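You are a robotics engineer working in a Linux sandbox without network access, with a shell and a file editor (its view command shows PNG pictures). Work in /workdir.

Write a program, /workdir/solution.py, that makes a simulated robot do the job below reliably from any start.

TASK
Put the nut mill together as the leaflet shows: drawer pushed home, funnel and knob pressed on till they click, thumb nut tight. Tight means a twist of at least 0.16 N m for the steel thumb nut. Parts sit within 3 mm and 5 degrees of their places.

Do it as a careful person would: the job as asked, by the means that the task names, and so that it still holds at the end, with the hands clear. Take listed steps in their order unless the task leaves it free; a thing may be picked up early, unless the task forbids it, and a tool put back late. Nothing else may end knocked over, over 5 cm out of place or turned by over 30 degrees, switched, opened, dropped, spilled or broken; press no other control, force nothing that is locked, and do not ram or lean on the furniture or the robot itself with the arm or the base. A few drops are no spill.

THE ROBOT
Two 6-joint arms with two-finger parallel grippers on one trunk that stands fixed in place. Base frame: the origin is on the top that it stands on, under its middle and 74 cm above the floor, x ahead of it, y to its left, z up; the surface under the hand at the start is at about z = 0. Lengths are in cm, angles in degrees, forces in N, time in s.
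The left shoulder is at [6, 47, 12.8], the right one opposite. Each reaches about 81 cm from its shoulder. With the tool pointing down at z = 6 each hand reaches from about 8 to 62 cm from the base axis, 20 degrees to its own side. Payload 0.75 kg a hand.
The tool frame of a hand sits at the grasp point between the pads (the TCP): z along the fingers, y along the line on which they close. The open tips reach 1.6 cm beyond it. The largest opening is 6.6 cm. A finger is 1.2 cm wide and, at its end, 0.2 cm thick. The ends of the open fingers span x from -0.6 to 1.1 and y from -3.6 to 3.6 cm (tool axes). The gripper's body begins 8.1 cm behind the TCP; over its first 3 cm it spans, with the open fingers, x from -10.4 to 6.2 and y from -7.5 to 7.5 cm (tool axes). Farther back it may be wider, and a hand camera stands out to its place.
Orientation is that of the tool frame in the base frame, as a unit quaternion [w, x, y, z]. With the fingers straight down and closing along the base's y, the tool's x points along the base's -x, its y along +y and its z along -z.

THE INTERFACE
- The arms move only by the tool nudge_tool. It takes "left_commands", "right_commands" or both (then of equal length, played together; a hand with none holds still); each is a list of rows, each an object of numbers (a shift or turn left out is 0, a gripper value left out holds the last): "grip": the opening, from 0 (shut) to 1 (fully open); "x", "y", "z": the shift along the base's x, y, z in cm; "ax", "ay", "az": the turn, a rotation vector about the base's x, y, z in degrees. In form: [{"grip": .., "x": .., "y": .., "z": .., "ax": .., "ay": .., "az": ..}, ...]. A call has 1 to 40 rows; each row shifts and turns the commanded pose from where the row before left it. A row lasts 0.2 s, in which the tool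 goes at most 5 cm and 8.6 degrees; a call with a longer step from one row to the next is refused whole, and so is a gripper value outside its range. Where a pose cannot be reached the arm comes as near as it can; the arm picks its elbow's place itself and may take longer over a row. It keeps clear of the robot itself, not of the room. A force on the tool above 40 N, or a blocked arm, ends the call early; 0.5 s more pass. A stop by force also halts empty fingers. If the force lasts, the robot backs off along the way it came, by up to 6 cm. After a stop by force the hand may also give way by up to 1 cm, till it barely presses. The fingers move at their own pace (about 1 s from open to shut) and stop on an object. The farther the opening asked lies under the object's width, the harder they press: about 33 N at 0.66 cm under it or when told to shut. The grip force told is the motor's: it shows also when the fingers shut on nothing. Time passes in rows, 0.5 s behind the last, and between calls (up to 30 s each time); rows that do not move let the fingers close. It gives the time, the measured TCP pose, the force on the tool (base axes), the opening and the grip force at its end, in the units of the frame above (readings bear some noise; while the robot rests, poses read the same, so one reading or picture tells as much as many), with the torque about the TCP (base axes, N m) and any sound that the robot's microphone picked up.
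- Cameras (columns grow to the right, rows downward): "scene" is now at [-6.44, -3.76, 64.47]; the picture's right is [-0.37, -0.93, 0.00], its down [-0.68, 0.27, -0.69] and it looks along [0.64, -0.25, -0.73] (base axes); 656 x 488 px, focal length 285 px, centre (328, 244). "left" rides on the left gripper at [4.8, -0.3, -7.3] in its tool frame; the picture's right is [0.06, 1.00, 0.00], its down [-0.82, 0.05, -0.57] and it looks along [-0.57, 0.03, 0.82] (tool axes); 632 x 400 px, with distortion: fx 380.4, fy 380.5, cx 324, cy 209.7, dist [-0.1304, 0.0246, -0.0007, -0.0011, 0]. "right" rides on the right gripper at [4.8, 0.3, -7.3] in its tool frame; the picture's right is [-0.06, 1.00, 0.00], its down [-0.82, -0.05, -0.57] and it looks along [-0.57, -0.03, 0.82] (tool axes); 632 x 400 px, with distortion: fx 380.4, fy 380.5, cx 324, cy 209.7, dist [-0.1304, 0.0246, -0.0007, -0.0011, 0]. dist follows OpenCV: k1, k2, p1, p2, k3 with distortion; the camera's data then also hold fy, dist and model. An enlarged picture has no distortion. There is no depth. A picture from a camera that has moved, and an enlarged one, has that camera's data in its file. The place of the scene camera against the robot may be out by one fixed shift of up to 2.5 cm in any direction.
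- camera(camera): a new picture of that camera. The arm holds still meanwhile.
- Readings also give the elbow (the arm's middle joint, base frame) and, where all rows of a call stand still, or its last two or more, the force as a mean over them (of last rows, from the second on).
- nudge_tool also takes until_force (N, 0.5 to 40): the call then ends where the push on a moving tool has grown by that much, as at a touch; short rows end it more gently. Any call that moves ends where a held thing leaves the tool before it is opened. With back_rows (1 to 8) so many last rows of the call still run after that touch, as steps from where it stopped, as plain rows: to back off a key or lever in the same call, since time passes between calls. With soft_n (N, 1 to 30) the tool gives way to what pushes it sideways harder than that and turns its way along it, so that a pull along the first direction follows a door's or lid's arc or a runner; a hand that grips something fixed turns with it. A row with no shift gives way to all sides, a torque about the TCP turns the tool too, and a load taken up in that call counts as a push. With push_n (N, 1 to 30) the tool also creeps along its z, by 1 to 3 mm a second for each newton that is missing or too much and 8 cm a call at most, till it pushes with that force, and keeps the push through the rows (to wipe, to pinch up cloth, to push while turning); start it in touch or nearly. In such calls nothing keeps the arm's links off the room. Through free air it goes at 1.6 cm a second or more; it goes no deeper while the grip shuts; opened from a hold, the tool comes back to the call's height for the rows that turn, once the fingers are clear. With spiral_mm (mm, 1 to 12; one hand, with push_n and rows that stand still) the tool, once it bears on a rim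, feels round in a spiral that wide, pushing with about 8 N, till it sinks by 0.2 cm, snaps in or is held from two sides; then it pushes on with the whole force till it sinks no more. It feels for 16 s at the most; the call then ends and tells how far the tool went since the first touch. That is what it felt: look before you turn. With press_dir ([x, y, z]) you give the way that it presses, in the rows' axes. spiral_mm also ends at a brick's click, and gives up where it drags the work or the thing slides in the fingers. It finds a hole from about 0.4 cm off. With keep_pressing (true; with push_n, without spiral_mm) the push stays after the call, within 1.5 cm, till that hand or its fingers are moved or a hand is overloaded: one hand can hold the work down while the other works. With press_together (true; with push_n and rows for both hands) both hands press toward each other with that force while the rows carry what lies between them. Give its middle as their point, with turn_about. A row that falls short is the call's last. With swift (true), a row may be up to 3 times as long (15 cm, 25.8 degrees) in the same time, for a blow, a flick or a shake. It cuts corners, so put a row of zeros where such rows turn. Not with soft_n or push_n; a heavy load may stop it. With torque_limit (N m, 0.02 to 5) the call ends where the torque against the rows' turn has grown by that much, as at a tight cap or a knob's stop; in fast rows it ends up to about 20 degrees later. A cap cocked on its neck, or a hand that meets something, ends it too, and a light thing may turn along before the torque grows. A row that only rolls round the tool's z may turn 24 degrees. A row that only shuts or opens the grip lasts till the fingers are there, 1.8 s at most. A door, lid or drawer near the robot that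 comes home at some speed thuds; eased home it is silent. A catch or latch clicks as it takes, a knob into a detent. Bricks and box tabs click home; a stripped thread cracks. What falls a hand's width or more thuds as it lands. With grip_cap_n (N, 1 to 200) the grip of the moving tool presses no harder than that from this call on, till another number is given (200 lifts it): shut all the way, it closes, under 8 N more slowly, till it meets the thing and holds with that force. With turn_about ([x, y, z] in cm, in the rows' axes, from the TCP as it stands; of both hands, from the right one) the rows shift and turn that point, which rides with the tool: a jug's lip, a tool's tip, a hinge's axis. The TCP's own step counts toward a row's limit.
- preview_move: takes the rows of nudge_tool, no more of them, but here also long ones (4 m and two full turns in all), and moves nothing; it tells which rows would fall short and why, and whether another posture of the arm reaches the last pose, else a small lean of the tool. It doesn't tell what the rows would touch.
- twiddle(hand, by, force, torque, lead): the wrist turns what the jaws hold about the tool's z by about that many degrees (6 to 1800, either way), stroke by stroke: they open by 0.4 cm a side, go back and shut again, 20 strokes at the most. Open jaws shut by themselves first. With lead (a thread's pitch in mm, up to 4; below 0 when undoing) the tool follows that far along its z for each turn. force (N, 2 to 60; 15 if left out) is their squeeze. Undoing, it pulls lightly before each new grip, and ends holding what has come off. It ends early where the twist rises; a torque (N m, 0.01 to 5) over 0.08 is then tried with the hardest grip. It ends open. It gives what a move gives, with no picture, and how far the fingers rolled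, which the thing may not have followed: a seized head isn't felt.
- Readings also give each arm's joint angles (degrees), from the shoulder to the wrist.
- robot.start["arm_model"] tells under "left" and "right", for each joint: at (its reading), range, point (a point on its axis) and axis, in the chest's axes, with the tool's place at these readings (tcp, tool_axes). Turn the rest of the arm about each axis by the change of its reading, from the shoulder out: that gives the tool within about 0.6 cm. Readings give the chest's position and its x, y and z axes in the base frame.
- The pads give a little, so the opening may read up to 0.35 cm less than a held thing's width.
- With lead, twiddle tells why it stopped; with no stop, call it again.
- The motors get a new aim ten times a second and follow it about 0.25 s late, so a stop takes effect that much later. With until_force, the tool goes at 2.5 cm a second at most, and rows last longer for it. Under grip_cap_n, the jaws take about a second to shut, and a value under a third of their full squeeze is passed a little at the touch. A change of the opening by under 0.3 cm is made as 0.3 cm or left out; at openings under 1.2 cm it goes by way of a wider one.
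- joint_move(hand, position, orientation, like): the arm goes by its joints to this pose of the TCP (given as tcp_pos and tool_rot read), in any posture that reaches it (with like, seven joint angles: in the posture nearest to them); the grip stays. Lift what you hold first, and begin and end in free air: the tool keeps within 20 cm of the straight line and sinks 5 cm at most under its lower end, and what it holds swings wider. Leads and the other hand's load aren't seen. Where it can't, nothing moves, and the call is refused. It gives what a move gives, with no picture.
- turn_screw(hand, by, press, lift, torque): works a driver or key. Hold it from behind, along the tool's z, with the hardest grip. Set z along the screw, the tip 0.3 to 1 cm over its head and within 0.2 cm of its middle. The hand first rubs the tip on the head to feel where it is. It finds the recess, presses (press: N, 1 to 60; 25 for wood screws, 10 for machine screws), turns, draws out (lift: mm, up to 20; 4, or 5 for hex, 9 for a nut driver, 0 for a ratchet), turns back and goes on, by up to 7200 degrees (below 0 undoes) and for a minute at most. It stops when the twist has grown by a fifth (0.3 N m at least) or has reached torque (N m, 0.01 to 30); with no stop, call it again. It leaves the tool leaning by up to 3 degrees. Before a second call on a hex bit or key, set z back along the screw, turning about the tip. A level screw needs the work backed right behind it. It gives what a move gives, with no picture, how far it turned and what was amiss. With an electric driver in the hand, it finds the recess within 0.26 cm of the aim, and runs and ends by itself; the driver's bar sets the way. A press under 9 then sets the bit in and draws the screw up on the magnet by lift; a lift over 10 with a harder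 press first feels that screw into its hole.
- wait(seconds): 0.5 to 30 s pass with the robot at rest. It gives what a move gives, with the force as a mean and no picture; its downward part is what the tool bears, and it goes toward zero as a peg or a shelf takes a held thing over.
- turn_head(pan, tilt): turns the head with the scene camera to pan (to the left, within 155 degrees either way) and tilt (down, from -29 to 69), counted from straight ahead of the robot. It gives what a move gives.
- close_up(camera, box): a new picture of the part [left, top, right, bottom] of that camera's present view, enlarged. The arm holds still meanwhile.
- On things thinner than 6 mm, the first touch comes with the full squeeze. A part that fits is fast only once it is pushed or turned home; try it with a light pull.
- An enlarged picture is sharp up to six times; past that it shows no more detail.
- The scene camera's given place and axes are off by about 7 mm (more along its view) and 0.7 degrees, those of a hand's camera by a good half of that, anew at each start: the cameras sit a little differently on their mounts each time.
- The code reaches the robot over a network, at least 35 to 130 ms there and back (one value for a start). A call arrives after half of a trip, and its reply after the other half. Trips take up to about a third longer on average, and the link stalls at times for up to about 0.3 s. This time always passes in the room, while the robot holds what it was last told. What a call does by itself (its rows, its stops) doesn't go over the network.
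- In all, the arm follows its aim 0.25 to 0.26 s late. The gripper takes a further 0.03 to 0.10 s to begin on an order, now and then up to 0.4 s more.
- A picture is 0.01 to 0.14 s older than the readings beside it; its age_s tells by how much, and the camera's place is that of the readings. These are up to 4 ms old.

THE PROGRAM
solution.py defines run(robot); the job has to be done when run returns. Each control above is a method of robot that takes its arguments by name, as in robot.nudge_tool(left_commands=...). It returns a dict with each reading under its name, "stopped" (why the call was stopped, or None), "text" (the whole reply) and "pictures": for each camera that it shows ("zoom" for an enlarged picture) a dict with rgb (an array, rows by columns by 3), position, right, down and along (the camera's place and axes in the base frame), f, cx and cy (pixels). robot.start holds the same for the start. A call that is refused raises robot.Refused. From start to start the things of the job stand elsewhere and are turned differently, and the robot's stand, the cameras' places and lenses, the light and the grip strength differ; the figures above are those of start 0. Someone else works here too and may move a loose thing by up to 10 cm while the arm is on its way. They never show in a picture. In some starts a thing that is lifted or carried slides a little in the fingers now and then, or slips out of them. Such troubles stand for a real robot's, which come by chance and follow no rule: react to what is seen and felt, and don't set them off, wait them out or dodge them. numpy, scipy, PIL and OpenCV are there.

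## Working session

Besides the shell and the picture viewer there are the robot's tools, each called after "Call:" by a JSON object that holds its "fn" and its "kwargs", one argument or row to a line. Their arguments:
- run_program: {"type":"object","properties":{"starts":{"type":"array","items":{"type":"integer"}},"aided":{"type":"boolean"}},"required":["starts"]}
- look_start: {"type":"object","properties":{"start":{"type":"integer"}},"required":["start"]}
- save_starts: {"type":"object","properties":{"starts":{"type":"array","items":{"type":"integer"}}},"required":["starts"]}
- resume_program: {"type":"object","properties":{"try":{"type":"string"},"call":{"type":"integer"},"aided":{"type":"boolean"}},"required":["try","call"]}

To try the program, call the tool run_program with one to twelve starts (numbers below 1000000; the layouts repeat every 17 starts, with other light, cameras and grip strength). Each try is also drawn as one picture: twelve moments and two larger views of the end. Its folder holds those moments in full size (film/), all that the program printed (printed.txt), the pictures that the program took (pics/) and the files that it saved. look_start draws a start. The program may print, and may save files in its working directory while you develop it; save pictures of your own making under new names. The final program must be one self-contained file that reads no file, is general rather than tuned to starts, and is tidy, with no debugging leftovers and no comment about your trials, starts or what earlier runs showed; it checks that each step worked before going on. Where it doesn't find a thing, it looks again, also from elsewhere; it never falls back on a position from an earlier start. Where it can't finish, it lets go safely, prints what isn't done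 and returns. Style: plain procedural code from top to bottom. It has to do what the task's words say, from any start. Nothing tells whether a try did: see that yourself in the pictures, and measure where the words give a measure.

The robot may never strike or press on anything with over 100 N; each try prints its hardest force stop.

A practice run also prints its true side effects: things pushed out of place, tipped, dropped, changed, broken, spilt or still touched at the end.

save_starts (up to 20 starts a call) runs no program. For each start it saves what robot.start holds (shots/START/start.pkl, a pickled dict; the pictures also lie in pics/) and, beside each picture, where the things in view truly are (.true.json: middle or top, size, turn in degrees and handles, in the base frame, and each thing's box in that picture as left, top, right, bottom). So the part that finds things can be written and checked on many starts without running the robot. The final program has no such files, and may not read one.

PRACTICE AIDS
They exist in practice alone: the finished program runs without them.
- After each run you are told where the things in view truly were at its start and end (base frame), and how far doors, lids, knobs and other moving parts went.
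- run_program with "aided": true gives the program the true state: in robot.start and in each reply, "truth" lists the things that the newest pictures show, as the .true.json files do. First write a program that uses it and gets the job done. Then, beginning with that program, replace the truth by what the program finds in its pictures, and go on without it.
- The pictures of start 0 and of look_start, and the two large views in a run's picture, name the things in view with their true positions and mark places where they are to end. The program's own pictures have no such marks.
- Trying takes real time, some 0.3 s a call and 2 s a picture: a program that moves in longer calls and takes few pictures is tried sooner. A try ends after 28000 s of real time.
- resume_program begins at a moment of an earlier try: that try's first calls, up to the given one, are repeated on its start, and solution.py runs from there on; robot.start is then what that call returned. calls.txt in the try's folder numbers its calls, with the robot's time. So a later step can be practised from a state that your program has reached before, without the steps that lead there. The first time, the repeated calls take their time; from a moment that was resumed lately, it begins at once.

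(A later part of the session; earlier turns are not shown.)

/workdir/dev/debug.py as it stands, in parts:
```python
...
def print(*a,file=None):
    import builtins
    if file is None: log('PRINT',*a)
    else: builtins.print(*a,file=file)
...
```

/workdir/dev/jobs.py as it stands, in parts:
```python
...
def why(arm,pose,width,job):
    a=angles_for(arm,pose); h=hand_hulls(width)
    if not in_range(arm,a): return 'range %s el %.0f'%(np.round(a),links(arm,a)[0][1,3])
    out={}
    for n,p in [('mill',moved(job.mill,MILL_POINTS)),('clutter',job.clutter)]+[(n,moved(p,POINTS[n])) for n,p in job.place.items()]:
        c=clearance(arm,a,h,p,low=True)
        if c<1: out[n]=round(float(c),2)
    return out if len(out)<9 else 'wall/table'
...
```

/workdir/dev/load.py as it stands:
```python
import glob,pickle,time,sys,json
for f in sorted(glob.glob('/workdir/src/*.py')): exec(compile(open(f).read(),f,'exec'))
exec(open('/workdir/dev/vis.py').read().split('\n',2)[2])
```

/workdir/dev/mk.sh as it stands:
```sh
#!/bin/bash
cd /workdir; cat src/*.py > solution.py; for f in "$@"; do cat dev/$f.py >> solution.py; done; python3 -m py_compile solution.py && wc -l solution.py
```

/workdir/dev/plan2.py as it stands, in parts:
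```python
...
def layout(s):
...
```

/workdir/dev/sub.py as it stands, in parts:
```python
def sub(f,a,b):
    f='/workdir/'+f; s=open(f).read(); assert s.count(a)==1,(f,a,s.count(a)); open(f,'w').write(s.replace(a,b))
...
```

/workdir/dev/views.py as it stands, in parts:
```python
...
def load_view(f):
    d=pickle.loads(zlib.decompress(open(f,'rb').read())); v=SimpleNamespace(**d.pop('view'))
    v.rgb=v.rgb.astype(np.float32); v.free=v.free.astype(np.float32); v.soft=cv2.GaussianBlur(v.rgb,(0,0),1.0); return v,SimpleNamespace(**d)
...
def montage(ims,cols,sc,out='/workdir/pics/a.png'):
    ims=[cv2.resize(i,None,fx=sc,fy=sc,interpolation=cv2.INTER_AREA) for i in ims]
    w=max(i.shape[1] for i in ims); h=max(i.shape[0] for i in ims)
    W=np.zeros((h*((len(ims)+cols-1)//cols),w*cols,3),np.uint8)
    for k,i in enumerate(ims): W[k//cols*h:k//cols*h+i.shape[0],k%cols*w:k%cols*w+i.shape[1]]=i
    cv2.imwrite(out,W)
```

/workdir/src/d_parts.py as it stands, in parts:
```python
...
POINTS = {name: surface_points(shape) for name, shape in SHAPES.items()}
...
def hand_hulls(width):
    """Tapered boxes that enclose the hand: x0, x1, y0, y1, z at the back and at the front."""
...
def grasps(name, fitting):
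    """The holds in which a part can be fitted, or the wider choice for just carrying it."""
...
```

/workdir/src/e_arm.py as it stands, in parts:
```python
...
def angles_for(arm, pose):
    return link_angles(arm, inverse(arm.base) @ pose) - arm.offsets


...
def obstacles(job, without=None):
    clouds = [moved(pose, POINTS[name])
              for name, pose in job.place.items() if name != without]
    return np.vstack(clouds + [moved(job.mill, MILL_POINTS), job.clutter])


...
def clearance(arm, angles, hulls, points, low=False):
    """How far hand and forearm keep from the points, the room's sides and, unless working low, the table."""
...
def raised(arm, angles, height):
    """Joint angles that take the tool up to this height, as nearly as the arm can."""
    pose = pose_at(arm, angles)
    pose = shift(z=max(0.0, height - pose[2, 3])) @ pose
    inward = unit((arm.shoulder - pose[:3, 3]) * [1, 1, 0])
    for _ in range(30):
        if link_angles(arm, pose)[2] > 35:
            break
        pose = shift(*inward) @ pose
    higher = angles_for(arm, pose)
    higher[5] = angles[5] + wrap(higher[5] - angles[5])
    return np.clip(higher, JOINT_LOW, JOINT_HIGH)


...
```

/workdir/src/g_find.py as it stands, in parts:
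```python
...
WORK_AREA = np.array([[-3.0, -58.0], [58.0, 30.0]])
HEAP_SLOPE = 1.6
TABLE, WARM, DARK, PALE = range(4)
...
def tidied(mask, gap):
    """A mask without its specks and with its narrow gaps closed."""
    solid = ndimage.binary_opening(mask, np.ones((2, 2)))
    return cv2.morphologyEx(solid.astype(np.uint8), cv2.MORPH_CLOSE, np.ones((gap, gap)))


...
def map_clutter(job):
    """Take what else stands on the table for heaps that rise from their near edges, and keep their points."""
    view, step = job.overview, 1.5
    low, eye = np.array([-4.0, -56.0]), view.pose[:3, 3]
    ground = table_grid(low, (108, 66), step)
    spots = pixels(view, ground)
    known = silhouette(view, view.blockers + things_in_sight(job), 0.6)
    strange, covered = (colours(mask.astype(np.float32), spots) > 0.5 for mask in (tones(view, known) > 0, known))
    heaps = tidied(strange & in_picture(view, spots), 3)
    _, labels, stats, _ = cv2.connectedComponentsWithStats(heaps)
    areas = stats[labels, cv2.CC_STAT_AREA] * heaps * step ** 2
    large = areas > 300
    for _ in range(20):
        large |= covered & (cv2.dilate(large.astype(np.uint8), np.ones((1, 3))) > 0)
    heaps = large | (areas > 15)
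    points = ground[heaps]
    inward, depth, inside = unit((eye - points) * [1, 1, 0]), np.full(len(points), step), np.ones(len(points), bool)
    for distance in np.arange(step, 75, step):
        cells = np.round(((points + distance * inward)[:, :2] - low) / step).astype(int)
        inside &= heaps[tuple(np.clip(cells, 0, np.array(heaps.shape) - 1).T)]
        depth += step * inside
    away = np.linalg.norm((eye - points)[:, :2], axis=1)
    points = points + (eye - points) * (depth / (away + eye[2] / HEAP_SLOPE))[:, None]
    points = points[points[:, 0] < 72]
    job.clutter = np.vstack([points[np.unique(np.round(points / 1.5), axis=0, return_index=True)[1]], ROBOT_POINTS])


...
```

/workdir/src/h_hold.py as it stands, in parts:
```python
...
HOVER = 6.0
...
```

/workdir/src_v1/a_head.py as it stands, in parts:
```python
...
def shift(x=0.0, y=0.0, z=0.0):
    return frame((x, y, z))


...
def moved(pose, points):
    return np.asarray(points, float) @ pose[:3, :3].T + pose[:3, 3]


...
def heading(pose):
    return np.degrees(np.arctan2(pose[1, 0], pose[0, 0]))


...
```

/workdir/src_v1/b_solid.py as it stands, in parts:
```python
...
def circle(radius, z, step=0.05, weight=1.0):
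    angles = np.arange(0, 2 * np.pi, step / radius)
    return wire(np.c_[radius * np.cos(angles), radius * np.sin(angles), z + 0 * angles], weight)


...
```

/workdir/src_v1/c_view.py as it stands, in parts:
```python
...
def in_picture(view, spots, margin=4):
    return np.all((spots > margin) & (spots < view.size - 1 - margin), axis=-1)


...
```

```bash
cd /workdir && cat src/i_*; cat dev/plan2.py dev/jobs.py dev/sm.sh
```

```text
# ---------------------------------------------------------------- fitting the parts

NUT_TWIST, NUT_TWIST_LEAST = 0.36, 0.27
THREAD_PITCH = 0.125
PECKS = [[(0, 0, 0), (0, 0, 0)]] + [[(*moved(turn(z=angle), (radius, 0, 0))[:2], yaw)
                                     for angle, yaw in zip(range(first, 360, 90), (twist, -twist) * 2)]
                                    for radius, first, twist in ((0.09, 0, 1.5), (0.16, 45, 3), (0.24, 0, 0))]
SEAT_PLAY = {'drawer': [0.4, 0.15, 0.03, 0, 0, 1], 'ring': [0.08, 0.08, 0.3, 2, 2, 5],
             'cone': [0.05, 0.05, 0.3, 0.5, 0.5, 10], 'crank': [0.08, 0.08, 0.2, 1.5, 1.5, 10],
             'knob': [0.4, 0.4, 0.3, 2, 2, 0]}


def look_at_mill(job, name, least):
    """With the hands out of the way, see how far short of its place a part sits; None if it is not on the mill."""
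    stand_back(job.right)
    stand_back(job.left)
    view = mill_view(job)
    if not follow_mill(job, view, 7.0):
        raise Trouble('the mill is not where it was')
    if name == 'knob':
        view.blockers = things_in_sight(job, without='crank')
        refit_crank(job, view, job.place['crank'], [0.05, 0.05, 0.03, 0.5, 0.7, 10])
    view.blockers = things_in_sight(job, without=name)
    seat = nearest_seat(job, name, job.place.get(name, job.mill))
    if name == 'drawer':
        guesses = [seat @ shift(-out) for out in np.arange(0, 9.5, 0.5)]
    else:
        yaws = {'ring': (0, -30, 30, 60, 90, 120), 'cone': (0, -20, 20, 45), 'crank': (0, -8, 8)}.get(name, (0,))
        guesses = [seat @ shift(z=height) @ turn(z=yaw) @ (DROOP if name == 'crank' else np.eye(4))
                   for height in np.arange(0, ENTRY[name], 0.4) for yaw in yaws]
    play = SEAT_PLAY.get(name, [0.08, 0.08, 0.3, 2, 2, 0])
    fits = []
    for guess in guesses:
        fits.append(fit_shape([view], SHAPES[name], guess, play, (7, 4, 3)))
        if fits[-1].support > 0.85:
            break
    fit = best_fit(fits)
    if fit.support < least:
        return None
    job.place[name] = fit.pose
    return short_of_seat(job, name)


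def refit_crank(job, view, about, slack):
    """Measure the crank anew, as it turns freely and hangs a little."""
    crank = job.place['crank']
    fit = best_fit(fit_shape([view], SHAPES['crank'], crank, slack, (12, 8, 5, 3), about, crank @ turn(z=yaw))
                   for yaw in np.array([0, -0.6, 0.6, -1.2, 1.2]) * slack[5])
    if fit.support > 0.5:
        job.place['crank'] = fit.pose
    return fit


def aim_at_seat(arm):
    """Bring the held part over its way in, look at both it and the mill, and choose the seat."""
    job, name = arm.job, arm.held
    cost, seat = best_seat(arm, name, arm.grip, opening(arm), least=-0.5)
    if np.isinf(cost):
        put_down(arm)
        raise Trouble(f'the {name} cannot be fitted as it sits in the hand')
    travel(arm, carrying(arm, way_in(name, seat)[0]))
    measure_grip(arm)
    view = hand_view(arm)
    view.blockers.append((SHAPES[name], view.tool @ arm.grip))
    if name == 'knob':
        view.blockers += things_in_sight(job, without='crank')
        found = refit_crank(job, view, seat, [0.4, 0.4, 0.06, 0.5, 0.5, 3]).support > 0.5
    elif name == 'drawer':
        mill = job.mill
        found = follow_mill(job, mill_view(job), 3.0)
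        move_mill(job, job.mill if pose_gap(mill, job.mill) > 0.15 else mill)
    else:
        found = follow_mill(job, view, seat[2, 3] + GATE[name])
    if not found:
        raise Trouble('the mill is not where it was')
    return nearest_seat(job, name, seat)


def height_over(arm, seat):
    return (inverse(seat) @ tool(arm) @ arm.grip)[2, 3]


def peck(arm, line):
    """Try to lead the held part into its fit along the axis of this pose."""
    name, way = arm.held, -line[:3, 2]
    gate = GATE[name]
    if not advance(arm, carrying(arm, line @ shift(z=gate + 0.35)), way, 0.25):
        return False
    settle(arm, carrying(arm, line @ shift(z=gate + 0.3)), arm.grip[:3, 3], aside=0.07)
    advance(arm, carrying(arm, line @ shift(z=gate - 0.55)), way, 0.2, loose=0.04)
    if height_over(arm, line) > gate - 0.27:
        return False
    for yaw in (0, 3, -3, 6, -6) if name in ('ring', 'crank') else (0,):
        advance(arm, carrying(arm, way_in(name, line)[-1] @ turn(z=yaw)), way, 0.6 if gate > 1.5 else 0.25, loose=0.12,
                ease=0.0 if name == 'nut' else 0.6)
        if height_over(arm, line) < ENTERED[name]:
            return True
    return False


def lead_on(arm):
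    """Lead the held part down over the shaft, collar or pin, feeling about where it meets a rim."""
    name = arm.held
    for pecks in PECKS:
        seat = aim_at_seat(arm)
        glide(arm, carrying(arm, seat @ shift(z=ENTRY[name] + 1.3)))
        advance(arm, carrying(arm, seat @ shift(z=GATE[name] + 1.2)), -seat[:3, 2], 1.0)
        for x, y, yaw in pecks:
            if peck(arm, seat @ standing(x, y, yaw * bool(PERIOD[name]))):
                return
            glide(arm, shift(z=max(0.8, GATE[name] + 0.8 - height_over(arm, seat))) @ tool(arm), 0.5)
        glide(arm, shift(z=ENTRY[name] + 2 - height_over(arm, seat)) @ tool(arm), 1.0)
    put_down(arm)
    raise Trouble(f'the {name} does not go on')


def lead_drawer_in(arm):
    """Put the drawer's back end into the mill and slide it half way in."""
    for asides in ((0, 0.15, -0.15), (0, 0.3, -0.3)):
        seat = aim_at_seat(arm)
        way, (_, level, inside) = seat[:3, 0], way_in('drawer', seat)
        glide(arm, carrying(arm, level @ shift(-0.6, 0, 0.3)))
        for aside in asides:
            settle(arm, carrying(arm, level @ shift(0.9, aside, 0)), moved(arm.grip, (10, 0, 1)), aside=0.07, height=0.15)
            if advance(arm, carrying(arm, level @ shift(2.6, aside, 0)), way, 0.4):
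                advance(arm, carrying(arm, inside), way, 0.6, loose=0.05)
                return
            glide(arm, carrying(arm, level), step=0.4)
        glide(arm, carrying(arm, level @ shift(-1.4, 0, 2)))
    put_down(arm)
    raise Trouble('the drawer does not go into the mill')


def put_on(arm):
    """Put the held part on the mill and take the hand off it."""
    job, name = arm.job, arm.held
    job.clicks = 0
    if name == 'drawer':
        lead_drawer_in(arm)
        return let_go(arm, 4.5)
    lead_on(arm)
    if name == 'nut':
        roll_wrist(arm, 150, 10, torque_limit=0.15)
    let_go(arm, max(4.0, SHAFT_TOP + 2 - moved(tool(arm), (0, 0, TIP))[2]))


def push_pose(job, point, direction, width, yaws, tilts):
    """The best pose of the right hand that has its fingertips at a point and leans toward a direction."""
    arm, points = job.right, obstacles(job, without='drawer')
    poses = [shift(*point) @ turn(z=direction + yaw) @ turn(y=180 - tilt * np.cos(np.radians(yaw)))
             @ shift(-PAD_MIDDLE, 0, -TIP) for yaw in yaws for tilt in tilts]
    return min(poses, key=lambda pose: strain(arm, [pose @ shift(z=-1), pose @ shift(z=-HOVER)], width, points, -0.3))


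def push_drawer(arm, out):
    """Ease the drawer home with the fingertips on either side of its knob."""
    job, seat = arm.job, arm.job.mill @ SEATS['drawer']
    way = seat[:3, 0]
    home = push_pose(job, moved(seat, (-1.3, 0, 2.2)), heading(seat), 4.8, (0, 180), (35,))
    travel(arm, shift(z=4) @ shift(*-(out + 1.5) * way) @ home)
    set_opening(arm, 4.8)
    glide(arm, shift(*-(out + 1.5) * way) @ home)
    settle(arm, shift(*-(out + 0.8) * way) @ home, aside=0.15)
    advance(arm, shift(*-0.8 * way) @ home, way, 0.6, loose=0.1)
    advance(arm, shift(*0.7 * way) @ home, way, 0.2, loose=0.35)
    job.place['drawer'] = seat
    glide(arm, shift(*-2.5 * way) @ tool(arm))
    back_off(arm, 5)


def press_on(arm, name, stride):
    """Press the funnel by its inner shoulder, or the knob by its top, harder by `stride` till it clicks."""
    job = arm.job
    height, width, above = (3.35, 5.3, 11) if name == 'funnel' else (3.1, 0.6, 4)
    pose = push_pose(job, moved(turned_seats(job, name)[0], (0, 0, height)), 0, width, range(0, 360, 15), (0,))
    travel(arm, shift(z=above) @ pose)
    set_opening(arm, width)
    glide(arm, shift(z=2) @ pose)
    settle(arm, shift(z=1.4) @ pose, aside=0.1, height=0.2, tries=5)
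    advance(arm, shift(z=-1) @ pose, DOWN, 0.3, loose=0.1, ease=0.0)
    for _ in range(int(4 / stride)):
        deeper = shift(z=tool(arm)[2, 3] - pose[2, 3] - stride) @ pose
        if job.clicks or not glide(arm, deeper, may_stop=True):
            break
    glide(arm, shift(z=above + 2) @ pose)


def roll_wrist(arm, angle, step, **options):
    """Turn only the last joint, to this angle; False if the twist rose on the way."""
    start = angles_now(arm)
    rolls = np.linspace(start[5], angle, 2 + int(abs(angle - start[5]) / step))[1:]
    return play_rows(arm, [np.r_[start[:5], roll] for roll in rolls], may_stop=True, **options)


def over_nut(arm, yaw, height):
    return standing(*arm.job.mill[:2, 3], yaw, height + 0.3 + TIP) @ turn(x=180)


def regrip_nut(arm, height, roll, squeeze):
    """Open, wind the wrist back and take the nut anew, with the tool's axis on the shaft."""
    set_opening(arm, 4.0)
    roll_wrist(arm, roll, 22)
    settle(arm, over_nut(arm, heading(tool(arm)), height), aside=0.09, tries=6)
    set_opening(arm, 0.0, grip_cap_n=squeeze)
    if not 2.5 < opening(arm) < 3.3:
        raise Trouble('the nut is not between the fingers')


def twist_till_tight(arm):
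    """Turn on in small steps; True once the twist has reached its mark, False if the nut just runs."""
    twist = most = 0.0
    for _ in range(20):
        roll_wrist(arm, angles_now(arm)[5] + 1.5, 2)
        last, twist = twist, arm.job.reply[arm.hand + '_moment'][2]
        most = max(most, min(last, twist))
        if most >= NUT_TWIST:
            break
    return most >= NUT_TWIST_LEAST


def tighten_nut(arm):
    """Run the nut down in long light strokes, then tighten it with the full grip."""
    job, lowest = arm.job, SEATS['nut'][2, 3]
    height = max(lowest, job.place['nut'][2, 3])
    yaw = min(range(0, 360, 20), key=lambda each: abs(angles_for(arm, over_nut(arm, each, height))[5] + 120))
    travel(arm, over_nut(arm, yaw, height + 4))
    set_opening(arm, FULL_OPENING)
    if not follow_mill(job, hand_view(arm), height):
        raise Trouble('the mill is not where it was')
    advance(arm, over_nut(arm, yaw, height + 0.2), DOWN, 1.0)
    for _ in range(12):
        regrip_nut(arm, height, -150, 15)
        if height > lowest + 0.6:
            glide(arm, shift(z=-0.4) @ tool(arm))
        running = roll_wrist(arm, 150, 10, torque_limit=0.1)
        height = max(lowest, height - THREAD_PITCH * (angles_now(arm)[5] + 150) / 360)
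        if not running:
            regrip_nut(arm, height, -30, 200)
            if twist_till_tight(arm):
                set_opening(arm, 4.2)
                return back_off(arm, 4)
    raise Trouble('the nut does not come tight')


def point_crank(job):
    """Turn the crank by its knob to point as the leaflet shows."""
    arm, knob = job.right, job.place['knob']
    miss = wrap(heading(job.mill @ SEATS['crank']) - heading(job.place['crank']))
    if abs(miss) > 1.3:
        points = obstacles(job)
        close_on(arm, 'knob', min(grasps('knob', True), key=lambda grasp: pick_strain(arm, knob, grasp, points)))
        start = tool(arm)
        for yaw in np.linspace(0, miss, 2 + int(abs(miss) / 6))[1:]:
            swing = job.mill @ turn(z=yaw) @ inverse(job.mill)
            glide(arm, swing @ start, step=0.4)
        settle(arm, swing @ start, aside=0.1, tries=5)
        job.place['crank'] = swing @ job.place['crank']
        let_go(arm, 4.0)
exec(open('/workdir/dev/jobs.py').read())
exec(open('/workdir/dev/debug.py').read().split('def note_truth')[0])
BUSH={5:(46,0)}
def layout(s):
    job=get_job('028_start9','drawer'); T={}
    for c in ('scene','left','right'):
        for t in json.load(open('/workdir/shots/%d/pics/000_%s.true.json'%(s,c)))['things']: T[t['name']]=t
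    job.place={NAMES[n]:truth_pose(t) for n,t in T.items() if n in NAMES}; job.mill=job.place.pop('mill')
    if BUSH.get(s): job.place['bush']=standing(*BUSH[s])
    foot=46.9 if s in (6,8) else 51.9; y0=-5*(s==9)
    job.clutter=np.vstack([[(foot-.7+z*.63,y,z) for z in np.arange(0,22,1.5) for y in np.arange(-42,6,1.5)+y0],[(29.5+r*np.cos(a),23+y0+r*np.sin(a),4-r/2+r*np.cos(a)/2) for r in (2,4.7) for a in np.arange(0,6.28,.3)],
       [(44.5+r*np.cos(a),33+y0+r*np.sin(a),z) for r,z in ((3,1),(5.5,8)) for a in np.arange(0,6.28,.3)],ROBOT_POINTS])
    return job
def relay(job,name):
    t=time.time(); arm,g,spot=plan_relay(job,name); job.place[name]=spot; print('[%s %s c%.1f %.0fs]'%(name,arm.hand[0],g.cost,time.time()-t),end=' ')
def search(job,names): pass
def take(arm,name,g): print(name,end=' ')
if __name__=='__main__':
  for s in map(int,sys.argv[1:]):
    job=layout(s); print(s,end=': ')
    for name in SEATS:
        if name in job.place:
            try: fetch(job,name)
            except Trouble as e: print('!!',e,end=' ')
        job.place[name]=job.mill@SEATS[name]; job.fitted.append(name)
    print(flush=True)
exec(open('/workdir/dev/views.py').read())
import base64
def get_job(run,tag,k=0):
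    f=sorted(glob.glob('/workdir/runs/%s/job_%s_*.txt'%(run,tag)),key=lambda s:int(s.split('_')[-1][:-4]))[k]
    job,truth,calls=pickle.loads(zlib.decompress(base64.b64decode(open(f).read()))); return job
def why(arm,pose,width,job):
    a=angles_for(arm,pose); h=hand_hulls(width)
    if not in_range(arm,a): return 'range %s el %.0f'%(np.round(a),links(arm,a)[0][1,3])
    out={}
    for n,p in [('mill',moved(job.mill,MILL_POINTS)),('clutter',job.clutter)]+[(n,moved(p,POINTS[n])) for n,p in job.place.items()]:
        c=clearance(arm,a,h,p,low=True)
        if c<1: out[n]=round(float(c),2)
    return out if len(out)<9 else 'wall/table'
def get_calls(run):
    f=open('/workdir/runs/%s/calls.pkl'%run,'rb'); C=[None]
    while 1:
        try: C.append(pickle.load(f))
        except EOFError: return C
def trace(job,run,a,b,hand='right'):
    arm=getattr(job,hand)
    for i,(c,k,r) in list(enumerate(get_calls(run)[1:],1))[a-1:b]:
        if c=='nudge_tool' and hand+'_commands' in k:
            job.reply=r; rows=k[hand+'_commands']; d=np.array([sum(x.get(n,0) for x in rows) for n in 'xyz'])
            print(i,len(rows),d,moved(tool(arm),(0,0,TIP)),np.array(r[hand+'_wrist_force']).round(),opening(arm),why(arm,tool(arm),opening(arm),job))
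#!/bin/bash
# short summary of runs: sm.sh RUN
for d in /workdir/runs/$1*; do echo "--- $(basename $d)"; grep -E "PRINT|OFF|MOVED|NOWAY|TEXT|Error|peck.*False" $d/log.txt | grep -vE "heard: snap'\]|torque grew|MOVED drawer.*3.7\].*3.7\]|MOVED bush.*7.2\]|TEXT stopped.*left the tool|TEXT None.*out of reach" | sed 's/  */ /g; s/the \(right\|left\) arm was stopped: stopped//; s/; the commanded pose is now the measured one//' | cut -c1-150 | uniq -f1 -c | sed 's/^ *1 //'; grep "SEAT knob" $d/log.txt | tail -1 | cut -c1-120; done
```

```bash
cd /workdir; ls shots/14/pics; cat dev/hooks.py; cat dev/debug.py
```

```text
000_left.json
000_left.png
000_left.true.json
000_right.json
000_right.png
000_right.true.json
000_scene.json
000_scene.png
000_scene.true.json
def wrap_fn(name,after=None,before=None):
    f=globals()[name]
    def g(*a,**k):
        if before: before(*a,**k)
        r=f(*a,**k)
        if after: after(r,*a,**k)
        return r
    globals()[name]=g
def f2(v): return ' '.join('%.2f'%x for x in np.ravel(v))
def rel(name):
    t=DBG.truth.get(name)
    if t is None: return None
    m=truth_pose(DBG.truth['mill']); return f2(numbers(inverse(upright(SEATS[name],SEATS[name][2,3]))@inverse(m)@truth_pose(t))[[0,1,2,5]]),t['tilt']
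def _near(f,view,name,pose,radius,yaws=None):
    if radius!=1.5: return
    if f.pose is None: return log('fit_near',name,'none')
    log('fit_near',name,round(f.support,2),f.count,f2(numbers(inverse(pose)@f.pose)[[0,1,2,5]]),'o',overlay(view,[(SHAPES[name],f.pose)],name)); save_view(view,name=name,pose=pose,kind='near')
wrap_fn('fit_near',_near)
def _grip0(arm): DBG.grip=arm.grip
def _grip(f,arm):
    v=DBG.views[-1]; P=PADS
    log('grip',arm.held,'w',opening(arm),round(f.support,2),f.count,f2(numbers(inverse(P)@inverse(v.tool)@f.pose@inverse(DBG.grip)@P)),'o',overlay(v,[(SHAPES[arm.held],f.pose)],'grip '+arm.held)); save_view(v,name=arm.held,grip=DBG.grip,kind='grip',w=opening(arm))
wrap_fn('measure_grip',_grip,_grip0)
def _glide(r,arm,goal,*a,**k):
    if DBG.verbose: log('  g',f2(moved(tool(arm),(0,0,TIP))-moved(goal,(0,0,TIP))),'z %.2f'%moved(tool(arm),(0,0,TIP))[2],'F',' '.join('%.0f'%x for x in force(arm)),'w',opening(arm))
def _adv(r,arm,goal,way,step,**k): log(' advance',r,DBG.calls-DBG.a0,f2((tool(arm)-goal)[:3,3]),'F',f2(force(arm)),'part z %.2f'%(tool(arm)@arm.grip)[2,3] if arm.held else '')
def _adv0(*a,**k): DBG.a0=DBG.calls
wrap_fn('advance',_adv,_adv0)
def _fm0(job,view,h): DBG.m0=job.mill
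def _fm(ok,job,view,h):
    b=view.blockers; view.blockers=b+things_in_sight(job)[1:]; f=fit_shape([view],mill_shape(job),job.mill,[.01,.01,.01,0,0,.01],(3,))
    log('mill',view.camera,ok,round(f.support,2),f.count,f2(numbers(inverse(DBG.m0)@job.mill)[[0,1,5]]),'o',overlay(view,[(mill_shape(job),job.mill)],'mill')); view.blockers=b
    if not ok: save_view(view,name='mill',pose=job.mill,kind='mill',place=dict(job.place),fitted=list(job.fitted))
wrap_fn('follow_mill',_fm,_fm0)
DBG.verbose=False
wrap_fn('glide',_glide)
def _s0(*a,**k): DBG.s0=DBG.calls
def _settle(r,arm,goal,point=(0,0,TIP),**k): log(' settle',r,DBG.calls-DBG.s0,f2(moved(tool(arm),point)-moved(goal,point)))
wrap_fn('settle',_settle,_s0)
def _v(x):
    def f(*a,**k): DBG.verbose=x
    return f
for n in ('lead_on','press_on','lead_drawer_in'): wrap_fn(n,_v(False),_v(True))
wrap_fn('take',None,lambda arm,name,g:log('take',arm.hand,name,'cost',g.cost,np.round(angles_for(arm,arm.job.place[name]@g.pose))))
wrap_fn('plan_relay',lambda r,job,name:log('relay',name,r[0].hand,f2(r[2][:2,3]),round(heading(r[2]))))
def _rw(r,arm,angle,step,**k):
    if step!=22: log(' roll',r,round(angles_now(arm)[5]),arm.job.reply['right_moment'][2],f2(moved(inverse(arm.job.mill),tool(arm)[:3,3])),'F',f2(force(arm)),opening(arm))
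wrap_fn('roll_wrist',_rw)
wrap_fn('peck',lambda r,arm,line:log('peck',arm.held,r,'%.2f'%height_over(arm,line)))
def _rc(f,job,view,about,slack):
    log('crank',view.camera,round(f.support,2),f.count,f2(numbers(inverse(job.mill@SEATS['crank'])@f.pose)),'o',overlay(view,[(SHAPES['crank'],f.pose)],'crank'))
wrap_fn('refit_crank',_rc)
def _lm(r,job,name,least):
    v=DBG.views[-1]; p=job.place.get(name,job.mill@SEATS[name]); f=fit_shape([v],SHAPES[name],p,[.01,.01,.01,0,0,.01],(3,)); save_view(v,name=name,pose=p,kind='seat',mill=job.mill,place=dict(job.place))
    log('SEAT',name,r if r is None else round(r,2),'sup',round(f.support,2),f2(numbers(inverse(job.mill@SEATS[name])@p)),'true',rel(name),'o',overlay(v,[(SHAPES[name],p)],name))
wrap_fn('look_at_mill',_lm)
DBG.t0=_time.time()
def _m0(job,name): dump_job(job,name); log('=====',name,'t',job.reply['time'],round(_time.time()-DBG.t0))
wrap_fn('mount',None,_m0)
wrap_fn('calibrate_arm',lambda r,arm,count:log('cal',arm.hand,len(arm.sightings),f2(arm.unknowns)))
_assemble=assemble
def assemble(job):
    if not RESUME: return _assemble(job)
    global get_ready,mount
    old=load_job(job.robot); vars(job).update(vars(old)); job.left.job=job.right.job=job; job.reply={**job.reply,**job.robot.start}
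    get_ready=lambda job:None; m=mount
    mount=lambda job,name: None if name in job.fitted else m(job,name)
    _assemble(job)
_make_arm=make_arm
def make_arm(job,hand): return None if RESUME else _make_arm(job,hand)

def _sp(f,job,view,name,patch):
    DBG.sp.append('%s %.2f'%(name,f.support)); 
    if view.id not in DBG.saved: DBG.saved.add(view.id); save_view(view,name='',kind='spot',patch=patch,place=dict(job.place),mill=job.mill)
    if f.support>.5: DBG.sp[-1]+='@%d(%.0f,%.0f)'%(view.id,*f.pose[:2,3])
DBG.sp=[]; DBG.saved=set()
wrap_fn('spot_part',_sp)
def _sps0(job,view,look): DBG.sp=[]; DBG.before=set(job.place); DBG.c0=_time.process_time(); save_view(view,name='',kind='wide',place=dict(job.place),mill=job.mill)
def _sps(r,job,view,look):
    log('spot',view.camera,view.id,'cpu %.0f'%(_time.process_time()-DBG.c0),[s for s in DBG.sp if '@' in s],'missing',missing_parts(job),'o',overlay(view,[(SHAPES[n],p) for n,p in job.place.items()],'spot'))
    if 'mill' in DBG.truth:
        fix=job.mill@inverse(truth_pose(DBG.truth['mill']))
        for n in set(job.place)-DBG.before:
            if n in DBG.truth:
                e=numbers(inverse(fix@truth_pose(DBG.truth[n]))@job.place[n]); e[5]=wrap(e[5],PERIOD[n] or 1e-3)
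                if np.hypot(*e[:2])>.6 or abs(e[5])>4: log('OFF',n,f2(e))
wrap_fn('spot_parts',_sps,_sps0)
def _mc(r,job):
    v=job.overview; im=v.rgb[...,::-1].astype(np.uint8).copy()
    for p,u in zip(job.clutter,pixels(v,job.clutter)): cv2.circle(im,tuple(np.round(u).astype(int).tolist()),1,(0,int(max(0,255-p[2]*12)),255),-1)
    DBG.n+=1; cv2.imwrite('o%03d.jpg'%DBG.n,im); log('clutter',len(job.clutter),'o',DBG.n); save_view(v,name='',kind='over',place=dict(job.place),mill=job.mill)
wrap_fn('map_clutter',_mc)
def _cp(r,arm,goal):
    if r is None: log('NOWAY',arm.hand,f2(angles_now(arm)),'->',f2(goal)); dump_job(arm.job,'noway')
wrap_fn('clear_path',_cp)


# ======== development hooks (not part of the final program)
import pickle, time as _time
np.set_printoptions(precision=3, suppress=True, linewidth=220)
NAMES={'red mill body':'mill','wooden mill drawer':'drawer','toothed ring':'ring','brass bush':'bush','grinding cone':'cone','iron crank':'crank','black washer':'washer','cream feed funnel':'funnel','wooden crank knob':'knob','steel thumb nut':'nut'}
DBG=SimpleNamespace(n=0,calls=0,truth={},job=None,views=[])
def truth_pose(t):
    n=NAMES[t['name']]; z=t['foot_top_z'][0]
    if n=='mill': return standing(*t['centre'][:2],t['yaw']+90,z)@shift(3.9)
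    if n=='drawer': return standing(*t['centre'][:2],t['yaw']+90,z)@shift(-3.6)
    return standing(*t['centre'][:2],t['yaw'],z)@shift(-4.05*(n=='crank'))
def note_truth(reply):
    for t in reply.get('truth') or []:
        if t['name'] in NAMES:
            n=NAMES[t['name']]; o=DBG.truth.get(n); j=DBG.job
            if o and j and np.linalg.norm(np.subtract(o['centre'],t['centre']))>.45 and n not in (j.left.held,j.right.held) and not (n in j.place and np.linalg.norm(j.place[n][:3,3]-truth_pose(t)[:3,3])<1.5):
                log('MOVED',n,o['centre'],t['centre'],'tilt',t['tilt'])
            DBG.truth[n]=t
def log(*a):
    with open('log.txt','a') as f: print('[%d]'%DBG.calls,*a,file=f)
_call=call
def call(job,control,**k):
    DBG.job=job; r=_call(job,control,**k); DBG.calls+=1; note_truth(r)
    with open('calls.pkl','ab') as f: pickle.dump((control,k,{a:b for a,b in r.items() if a not in ('pictures','truth')}),f)
    extra=[l for l in r['text'].split('\n') if l and not l.startswith(('time:','left_','right_','chest','head pan','right joints','left joints','stops so far'))]
    if (extra and control not in ('camera','close_up')) or r['stopped']: log(control,'TEXT',r['stopped'],extra)
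    return r
_photograph=photograph
def photograph(job,camera,box=None):
    v=_photograph(job,camera,box); v.id=DBG.calls; v.camera=camera; v.given=v.pose.copy(); DBG.views.append(v); DBG.views[:]=DBG.views[-3:]
    return v
def overlay(view,items,tag):
    im=np.clip(255*(view.rgb/255)**.75,0,255).astype(np.uint8)
    for shape,pose in items:
        e=visible_edges(view,shape,pose,gap=4)
        if len(e.point)<1: continue
        find_edges(e,3); m,t=misfit(e,e.spots,1.0)
        for u,mm,tt in zip(e.spots,m,t):
            x,y=np.round(u).astype(int); im[y:y+2,x:x+2]=(0,255,0) if abs(mm)<1.5 and tt>.02 else (255,0,255)
    DBG.n+=1; cv2.putText(im,'%d [%d] %s'%(DBG.n,view.id,tag),(3,16),0,.55,(255,255,0),1)
    cv2.imwrite('o%03d.jpg'%DBG.n,im[...,::-1]); return DBG.n
def save_view(view,**k):
    d={a:b for a,b in vars(view).items() if a not in ('soft','rgb','free')}; d['rgb']=view.rgb.astype(np.uint8); d['free']=view.free.astype(np.uint8)
    import zlib; open('v%04d.pkz'%view.id,'wb').write(zlib.compress(pickle.dumps({**k,'view':d}),1))
run2=run
def print(*a,file=None):
    import builtins
    if file is None: log('PRINT',*a)
    else: builtins.print(*a,file=file)
def run(robot):
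    try: note_truth(robot.start); run2(robot)
    except BaseException:
        import traceback; t=traceback.format_exc(); log(t[-700:]); import builtins; builtins.print(t[-100:])

def dump_job(job,tag):
    import copy,zlib,base64
    j=copy.copy(job); j.robot=None; j.reply={k:v for k,v in job.reply.items() if k not in ('pictures','truth')}
    strip=lambda v:SimpleNamespace(**{k:x for k,x in vars(v).items() if k not in ('rgb','soft','free')})
    j.overview=strip(job.overview)
    for h in ('left','right'):
        a=copy.copy(getattr(job,h)); a.job=j; a.lens=strip(a.lens); setattr(j,h,a)
    open('job_%s_%d.txt'%(tag,DBG.calls),'w').write(base64.b64encode(zlib.compress(pickle.dumps((j,DBG.truth,DBG.calls)))).decode())
def load_job(robot):
    import zlib,base64
    job,DBG.truth,DBG.calls=pickle.loads(zlib.decompress(base64.b64decode(RESUME))); job.robot=robot; return job
RESUME=None
```

View /workdir/shots/14/pics/000_scene.png

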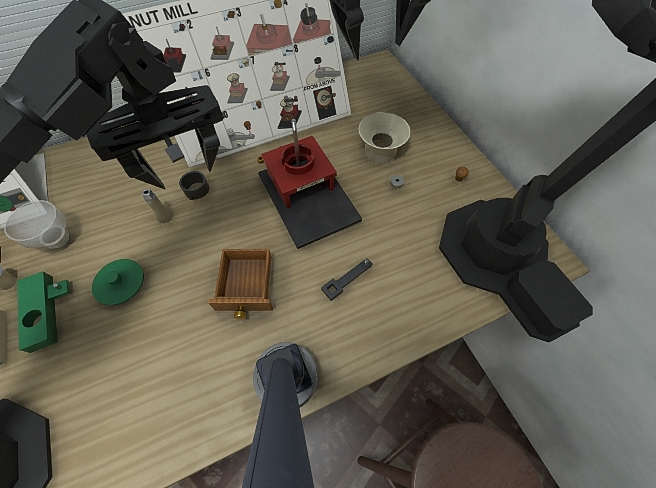

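```bash
cd /workdir && dev/mk.sh >/dev/null; cat > /tmp/a.py <<'E'
import sys; sys.argv=['x']
exec(open('/workdir/dev/plan2.py').read().split("if __name__")[0])
job=layout(14); print(job.mill[:3,3],heading(job.mill)); print({n:p[:2,3] for n,p in job.place.items()})
pose=job.place['washer']; pts=np.vstack([obstacles(job,'washer'),moved(pose,POINTS['washer'])])
R=[]
for arm in (job.right,job.left):
  for g in grasps('washer',False):
    at=pose@g.pose; h=hand_hulls(g.opening)
    c=[clearance(arm,angles_for(arm,p),h,pts,low=True) for p in (at,at@shift(z=-2.5),shift(z=4)@at)]+[clearance(arm,angles_for(arm,at@shift(z=-HOVER)),hand_hulls(6.6),pts,low=True)/2.5]
    R.append((min(c),arm,g,c))
R.sort(key=lambda r:-r[0])
for m,arm,g,c in R[:12]:
    at=pose@g.pose; print(arm.hand,np.round(c,2),at[:3,2].round(2),at[:3,0].round(2),why(arm,at,g.opening,job))
E
python3 /tmp/a.py
```

```text
[ 36.798 -17.664   0.   ] 2.0
{'drawer': array([14.937,  2.821]), 'ring': array([45.5,  4. ]), 'bush': array([ 47.4, -11.9]), 'cone': array([41.2, 12. ]), 'crank': array([ 10.92, -13.37]), 'washer': array([ 47.9, -17.6]), 'funnel': array([ 38.6, -39.1]), 'knob': array([ 23.5, -51.2]), 'nut': array([ 27.9, -37.3])}
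right [0.34 1.36 1.75 0.7 ] [-0.  0. -1.] [ 0.91 -0.42 -0.  ] {'mill': 0.34, 'clutter': 0.44, 'washer': 0.8}
right [0.34 0.74 0.74 0.3 ] [-0. -0. -1.] [ 0.94  0.34 -0.  ] {'mill': 0.34, 'clutter': 0.49, 'washer': 0.81}
right [-0.03  0.7   1.56  0.73] [-0.  0. -1.] [ 0.77 -0.64 -0.  ] {'mill': -0.03, 'clutter': 0.89, 'washer': 0.81}
right [-0.03  0.53  1.5   0.78] [ 0. -0. -1.] [-0.77  0.64 -0.  ] {'mill': -0.03, 'clutter': 0.02, 'washer': 0.81}
right [-0.08  0.76  1.68  0.63] [-0.04 -0.25 -0.97] [-0.17 -0.95  0.26] {'mill': 0.08, 'clutter': -0.08, 'washer': 0.8}
right [-0.08  0.89  1.63  0.62] [-0.04 -0.25 -0.97] [ 0.17  0.95 -0.26] {'mill': 0.08, 'clutter': -0.08, 'washer': 0.8}
right [-0.08  0.56  1.36  0.67] [-0.11 -0.23 -0.97] [ 0.41  0.88 -0.26] {'mill': 0.33, 'clutter': -0.08, 'washer': 0.8}
right [-0.1   0.57  1.52  0.71] [-0.09  0.24 -0.97] [ 0.33 -0.91 -0.26] {'mill': 0.11, 'clutter': -0.1, 'washer': 0.81}
right [-0.14  0.73  1.23  0.47] [-0.02  0.26 -0.97] [ 0.08 -0.96 -0.26] {'mill': -0.14, 'clutter': 0.31, 'washer': 0.8}
right [-0.16  0.73  1.26  0.46] [-0.02  0.26 -0.97] [-0.08  0.96  0.26] {'mill': -0.16, 'clutter': 0.31, 'washer': 0.8}
right [-0.21  0.65  1.46  0.47] [ 0. -0. -1.] [-0.09  1.   -0.  ] {'mill': -0.21, 'clutter': 0.89, 'washer': 0.8}
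right [-0.21  0.66  1.44  0.46] [-0.  0. -1.] [ 0.09 -1.   -0.  ] {'mill': -0.21, 'clutter': 0.96, 'washer': 0.8}
```

```bash
cd /workdir && cat dev/views.py dev/sub.py; ls runs/029_start1 | head -5; ls runs/029_start1/*.pkz | wc -l; grep -h clutter runs/029_start*/log.txt | head -30; ls dev/t*.py; cat dev/t11.py; python3 -c "
import json
for s in (14,6,9):
  for t in json.load(open('/workdir/shots/%d/pics/000_scene.true.json'%s))['things']:
    if 'leaf' in t['name']: print(t)
"
```

```text
exec(open('/workdir/dev/load.py').read())
import zlib
np.set_printoptions(precision=2, suppress=True, linewidth=220)
def load_view(f):
    d=pickle.loads(zlib.decompress(open(f,'rb').read())); v=SimpleNamespace(**d.pop('view'))
    v.rgb=v.rgb.astype(np.float32); v.free=v.free.astype(np.float32); v.soft=cv2.GaussianBlur(v.rgb,(0,0),1.0); return v,SimpleNamespace(**d)
def over(view,items,tag=''):
    im=np.clip(255*(view.rgb/255)**.75,0,255).astype(np.uint8)
    for shape,pose in items:
        e=visible_edges(view,shape,pose,gap=4)
        if len(e.point)<1: continue
        find_edges(e,3); m,t=misfit(e,e.spots,1.0)
        for u,mm,tt in zip(e.spots,m,t):
            x,y=np.round(u).astype(int); im[y:y+2,x:x+2]=(0,255,0) if abs(mm)<1.5 and tt>.02 else (255,0,255)
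    cv2.putText(im,tag,(3,16),0,.55,(255,255,0),1); return im[...,::-1].copy()
def montage(ims,cols,sc,out='/workdir/pics/a.png'):
    ims=[cv2.resize(i,None,fx=sc,fy=sc,interpolation=cv2.INTER_AREA) for i in ims]
    w=max(i.shape[1] for i in ims); h=max(i.shape[0] for i in ims)
    W=np.zeros((h*((len(ims)+cols-1)//cols),w*cols,3),np.uint8)
    for k,i in enumerate(ims): W[k//cols*h:k//cols*h+i.shape[0],k%cols*w:k%cols*w+i.shape[1]]=i
    cv2.imwrite(out,W)
def sub(f,a,b):
    f='/workdir/'+f; s=open(f).read(); assert s.count(a)==1,(f,a,s.count(a)); open(f,'w').write(s.replace(a,b))
def span(f,a,b,new):
    f='/workdir/'+f; s=open(f).read(); i=s.index(a); j=s.index(b,i) if b else len(s); open(f,'w').write(s[:i]+new+s[j:])
calls.pkl
calls.txt
film
film.png
job_bush_205.txt
122
[14] clutter 2766 o 1
[54] clutter 2679 o 3
[80] clutter 2675 o 5
[134] clutter 2677 o 14
[287] clutter 2676 o 35
[357] clutter 2674 o 46
[401] clutter 2674 o 54
[15] clutter 2834 o 1
[51] clutter 2782 o 3
[75] clutter 2782 o 5
[239] clutter 2767 o 30
[275] clutter 2765 o 38
[576] clutter 2758 o 82
[14] clutter 2801 o 1
[51] clutter 2735 o 3
[70] clutter 2733 o 4
[14] clutter 2796 o 1
[52] clutter 2700 o 3
[71] clutter 2747 o 4
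[14] clutter 2739 o 1
[51] clutter 2679 o 3
[70] clutter 2683 o 4
[231] clutter 2679 o 29
[272] clutter 2679 o 37
[569] clutter 2668 o 81
[14] clutter 2775 o 1
[51] clutter 2722 o 3
[69] clutter 2722 o 4
[462] clutter 2723 o 36
[588] clutter 2725 o 57
dev/t1.py
dev/t10.py
dev/t11.py
dev/t2.py
dev/t3.py
dev/t4.py
dev/t5.py
dev/t6.py
dev/t7.py
dev/t8.py
dev/t9.py
exec(open('/workdir/dev/views.py').read())
run=sys.argv[1]
V=[load_view(f) for f in sorted(glob.glob('/workdir/runs/%s/v*.pkz'%run))]
ims=[]
_s=spot_part
def spot_part(job,view,name,patch):
    f=_s(job,view,name,patch); print('%s %.2f@%d(%.0f,%.0f)'%(name,f.support,view.id,*patch.mean(0)[:2]),end=', '); return f
for k,(v,d) in enumerate(V):
    if d.kind!='wide' or (len(sys.argv)>2 and str(v.id) not in sys.argv[2:]): continue
    tiles=[v]
    for w,dd in V[k+1:]:
        if dd.kind!='spot': break
        w.blockers=v.blockers; w.free=np.ones_like(w.free) if w.camera=='scene' else w.free; tiles.append(w)
    job=SimpleNamespace(mill=d.mill,place=dict(d.place),fitted=[],left=SimpleNamespace(held=None),right=SimpleNamespace(held=None))
    def look(p): return max([w for w in tiles if in_picture(w,pixels(w,p)).mean()>.9] or [v],key=lambda w:w.focal[0])
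    t=time.time(); tone=tones(v, silhouette(v, v.blockers + things_in_sight(job), 0.35) | (v.free < 1)); spot_parts(job,v,look); print('\n',v.id,'missing',missing_parts(job),'%.0f s'%(time.time()-t))
    im=over(v,[(SHAPES[n],p) for n,p in job.place.items()],str(v.id)); ims+=[im,np.array([(90,90,90),(0,128,255),(0,0,0),(255,255,255)],np.uint8)[tone]]
montage(ims,4,.5)
{'name': 'leaflet', 'centre': [61.9, -17.0, 13.3], 'size': [42.0, 19.3, 26.5], 'yaw': -90.0, 'tilt': 0, 'foot_top_z': [0.0, 26.5], 'box': [122, 0, 351, 168]}
{'name': 'leaflet', 'centre': [56.9, 55.5, 13.3], 'size': [42.0, 19.3, 26.5], 'yaw': -90.0, 'tilt': 0, 'foot_top_z': [0.0, 26.5], 'box': [0, 50, 153, 214]}
{'name': 'leaflet', 'centre': [61.6, -23.4, 13.3], 'size': [42.0, 19.3, 26.5], 'yaw': -89.0, 'tilt': 0, 'foot_top_z': [0.0, 26.5], 'box': [201, 78, 373, 223]}
```

```bash
cd /workdir && python3 - <<'E'
exec(open('dev/sub.py').read())
sub('src/g_find.py','HEAP_SLOPE = 1.6','HEAP_SLOPE = 1.4')
sub('src/g_find.py','view, step = job.overview, 1.5','view, step = job.overview, 1.0')
sub('src/g_find.py','heaps = tidied(strange & in_picture(view, spots), 3)','heaps = tidied(strange & in_picture(view, spots), 5)')
sub('src/g_find.py','for _ in range(20):\n        large','for _ in range(30):\n        large')
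sub('src/g_find.py','np.full(len(points), step), np.ones','np.full(len(points), step / 2), np.ones')
E
dev/mk.sh >/dev/null
cat > dev/t12.py <<'E'
exec(open('/workdir/dev/views.py').read())
ims=[]
for run in sys.argv[1:]:
    s=int(run.split('start')[1])%17
    L=[t for t in json.load(open('/workdir/shots/%d/pics/000_scene.true.json'%s))['things'] if t['name']=='leaflet']
    V=[load_view(f) for f in sorted(glob.glob('/workdir/runs/%s/v*.pkz'%run))[:25]]
    v,d=[x for x in V if x[1].kind=='over'][2]
    job=SimpleNamespace(overview=v,mill=d.mill,place=d.place); t=time.time(); map_clutter(job); c=job.clutter
    im=np.full((400,400,3),255,np.uint8)
    if L:
        cx,cy,_=L[0]['centre']; k=(c[:,0]>cx-17)&(abs(c[:,1]-cy)<23)&(c[:,2]<16); r=c[k,0]-(cx-9.65+c[k,2]*.728)
        print(run,len(c),k.sum(),np.percentile(r,[0,5,25,50,75,95]),'%.1fs'%(time.time()-t))
        for p,rr in zip(c[k],r): cv2.circle(im,(int(200-(p[1]-cy)*8),int(300-p[2]*16)),4,(0,0,255) if rr<-1.5 else (0,160,255) if rr<-.6 else (0,200,0) if rr<.6 else (255,0,0),-1)
    ims.append(im)
montage(ims,4,.8)
E
python3 dev/t12.py 029_start{1,2,3,4,5,12} 028_start9
```

```text
029_start2 2950 506 [-2.23 -1.62 -0.95 -0.43 -0.24 -0.07] 0.0s
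029_start4 2950 527 [-2.02 -1.27 -0.59  0.13  0.9   1.03] 0.0s
029_start12 2935 495 [-2.7  -1.92 -1.36 -0.87 -0.75 -0.6 ] 0.0s
028_start9 3050 541 [-1.4  -0.86 -0.17  0.42  0.58  0.78] 0.0s
```

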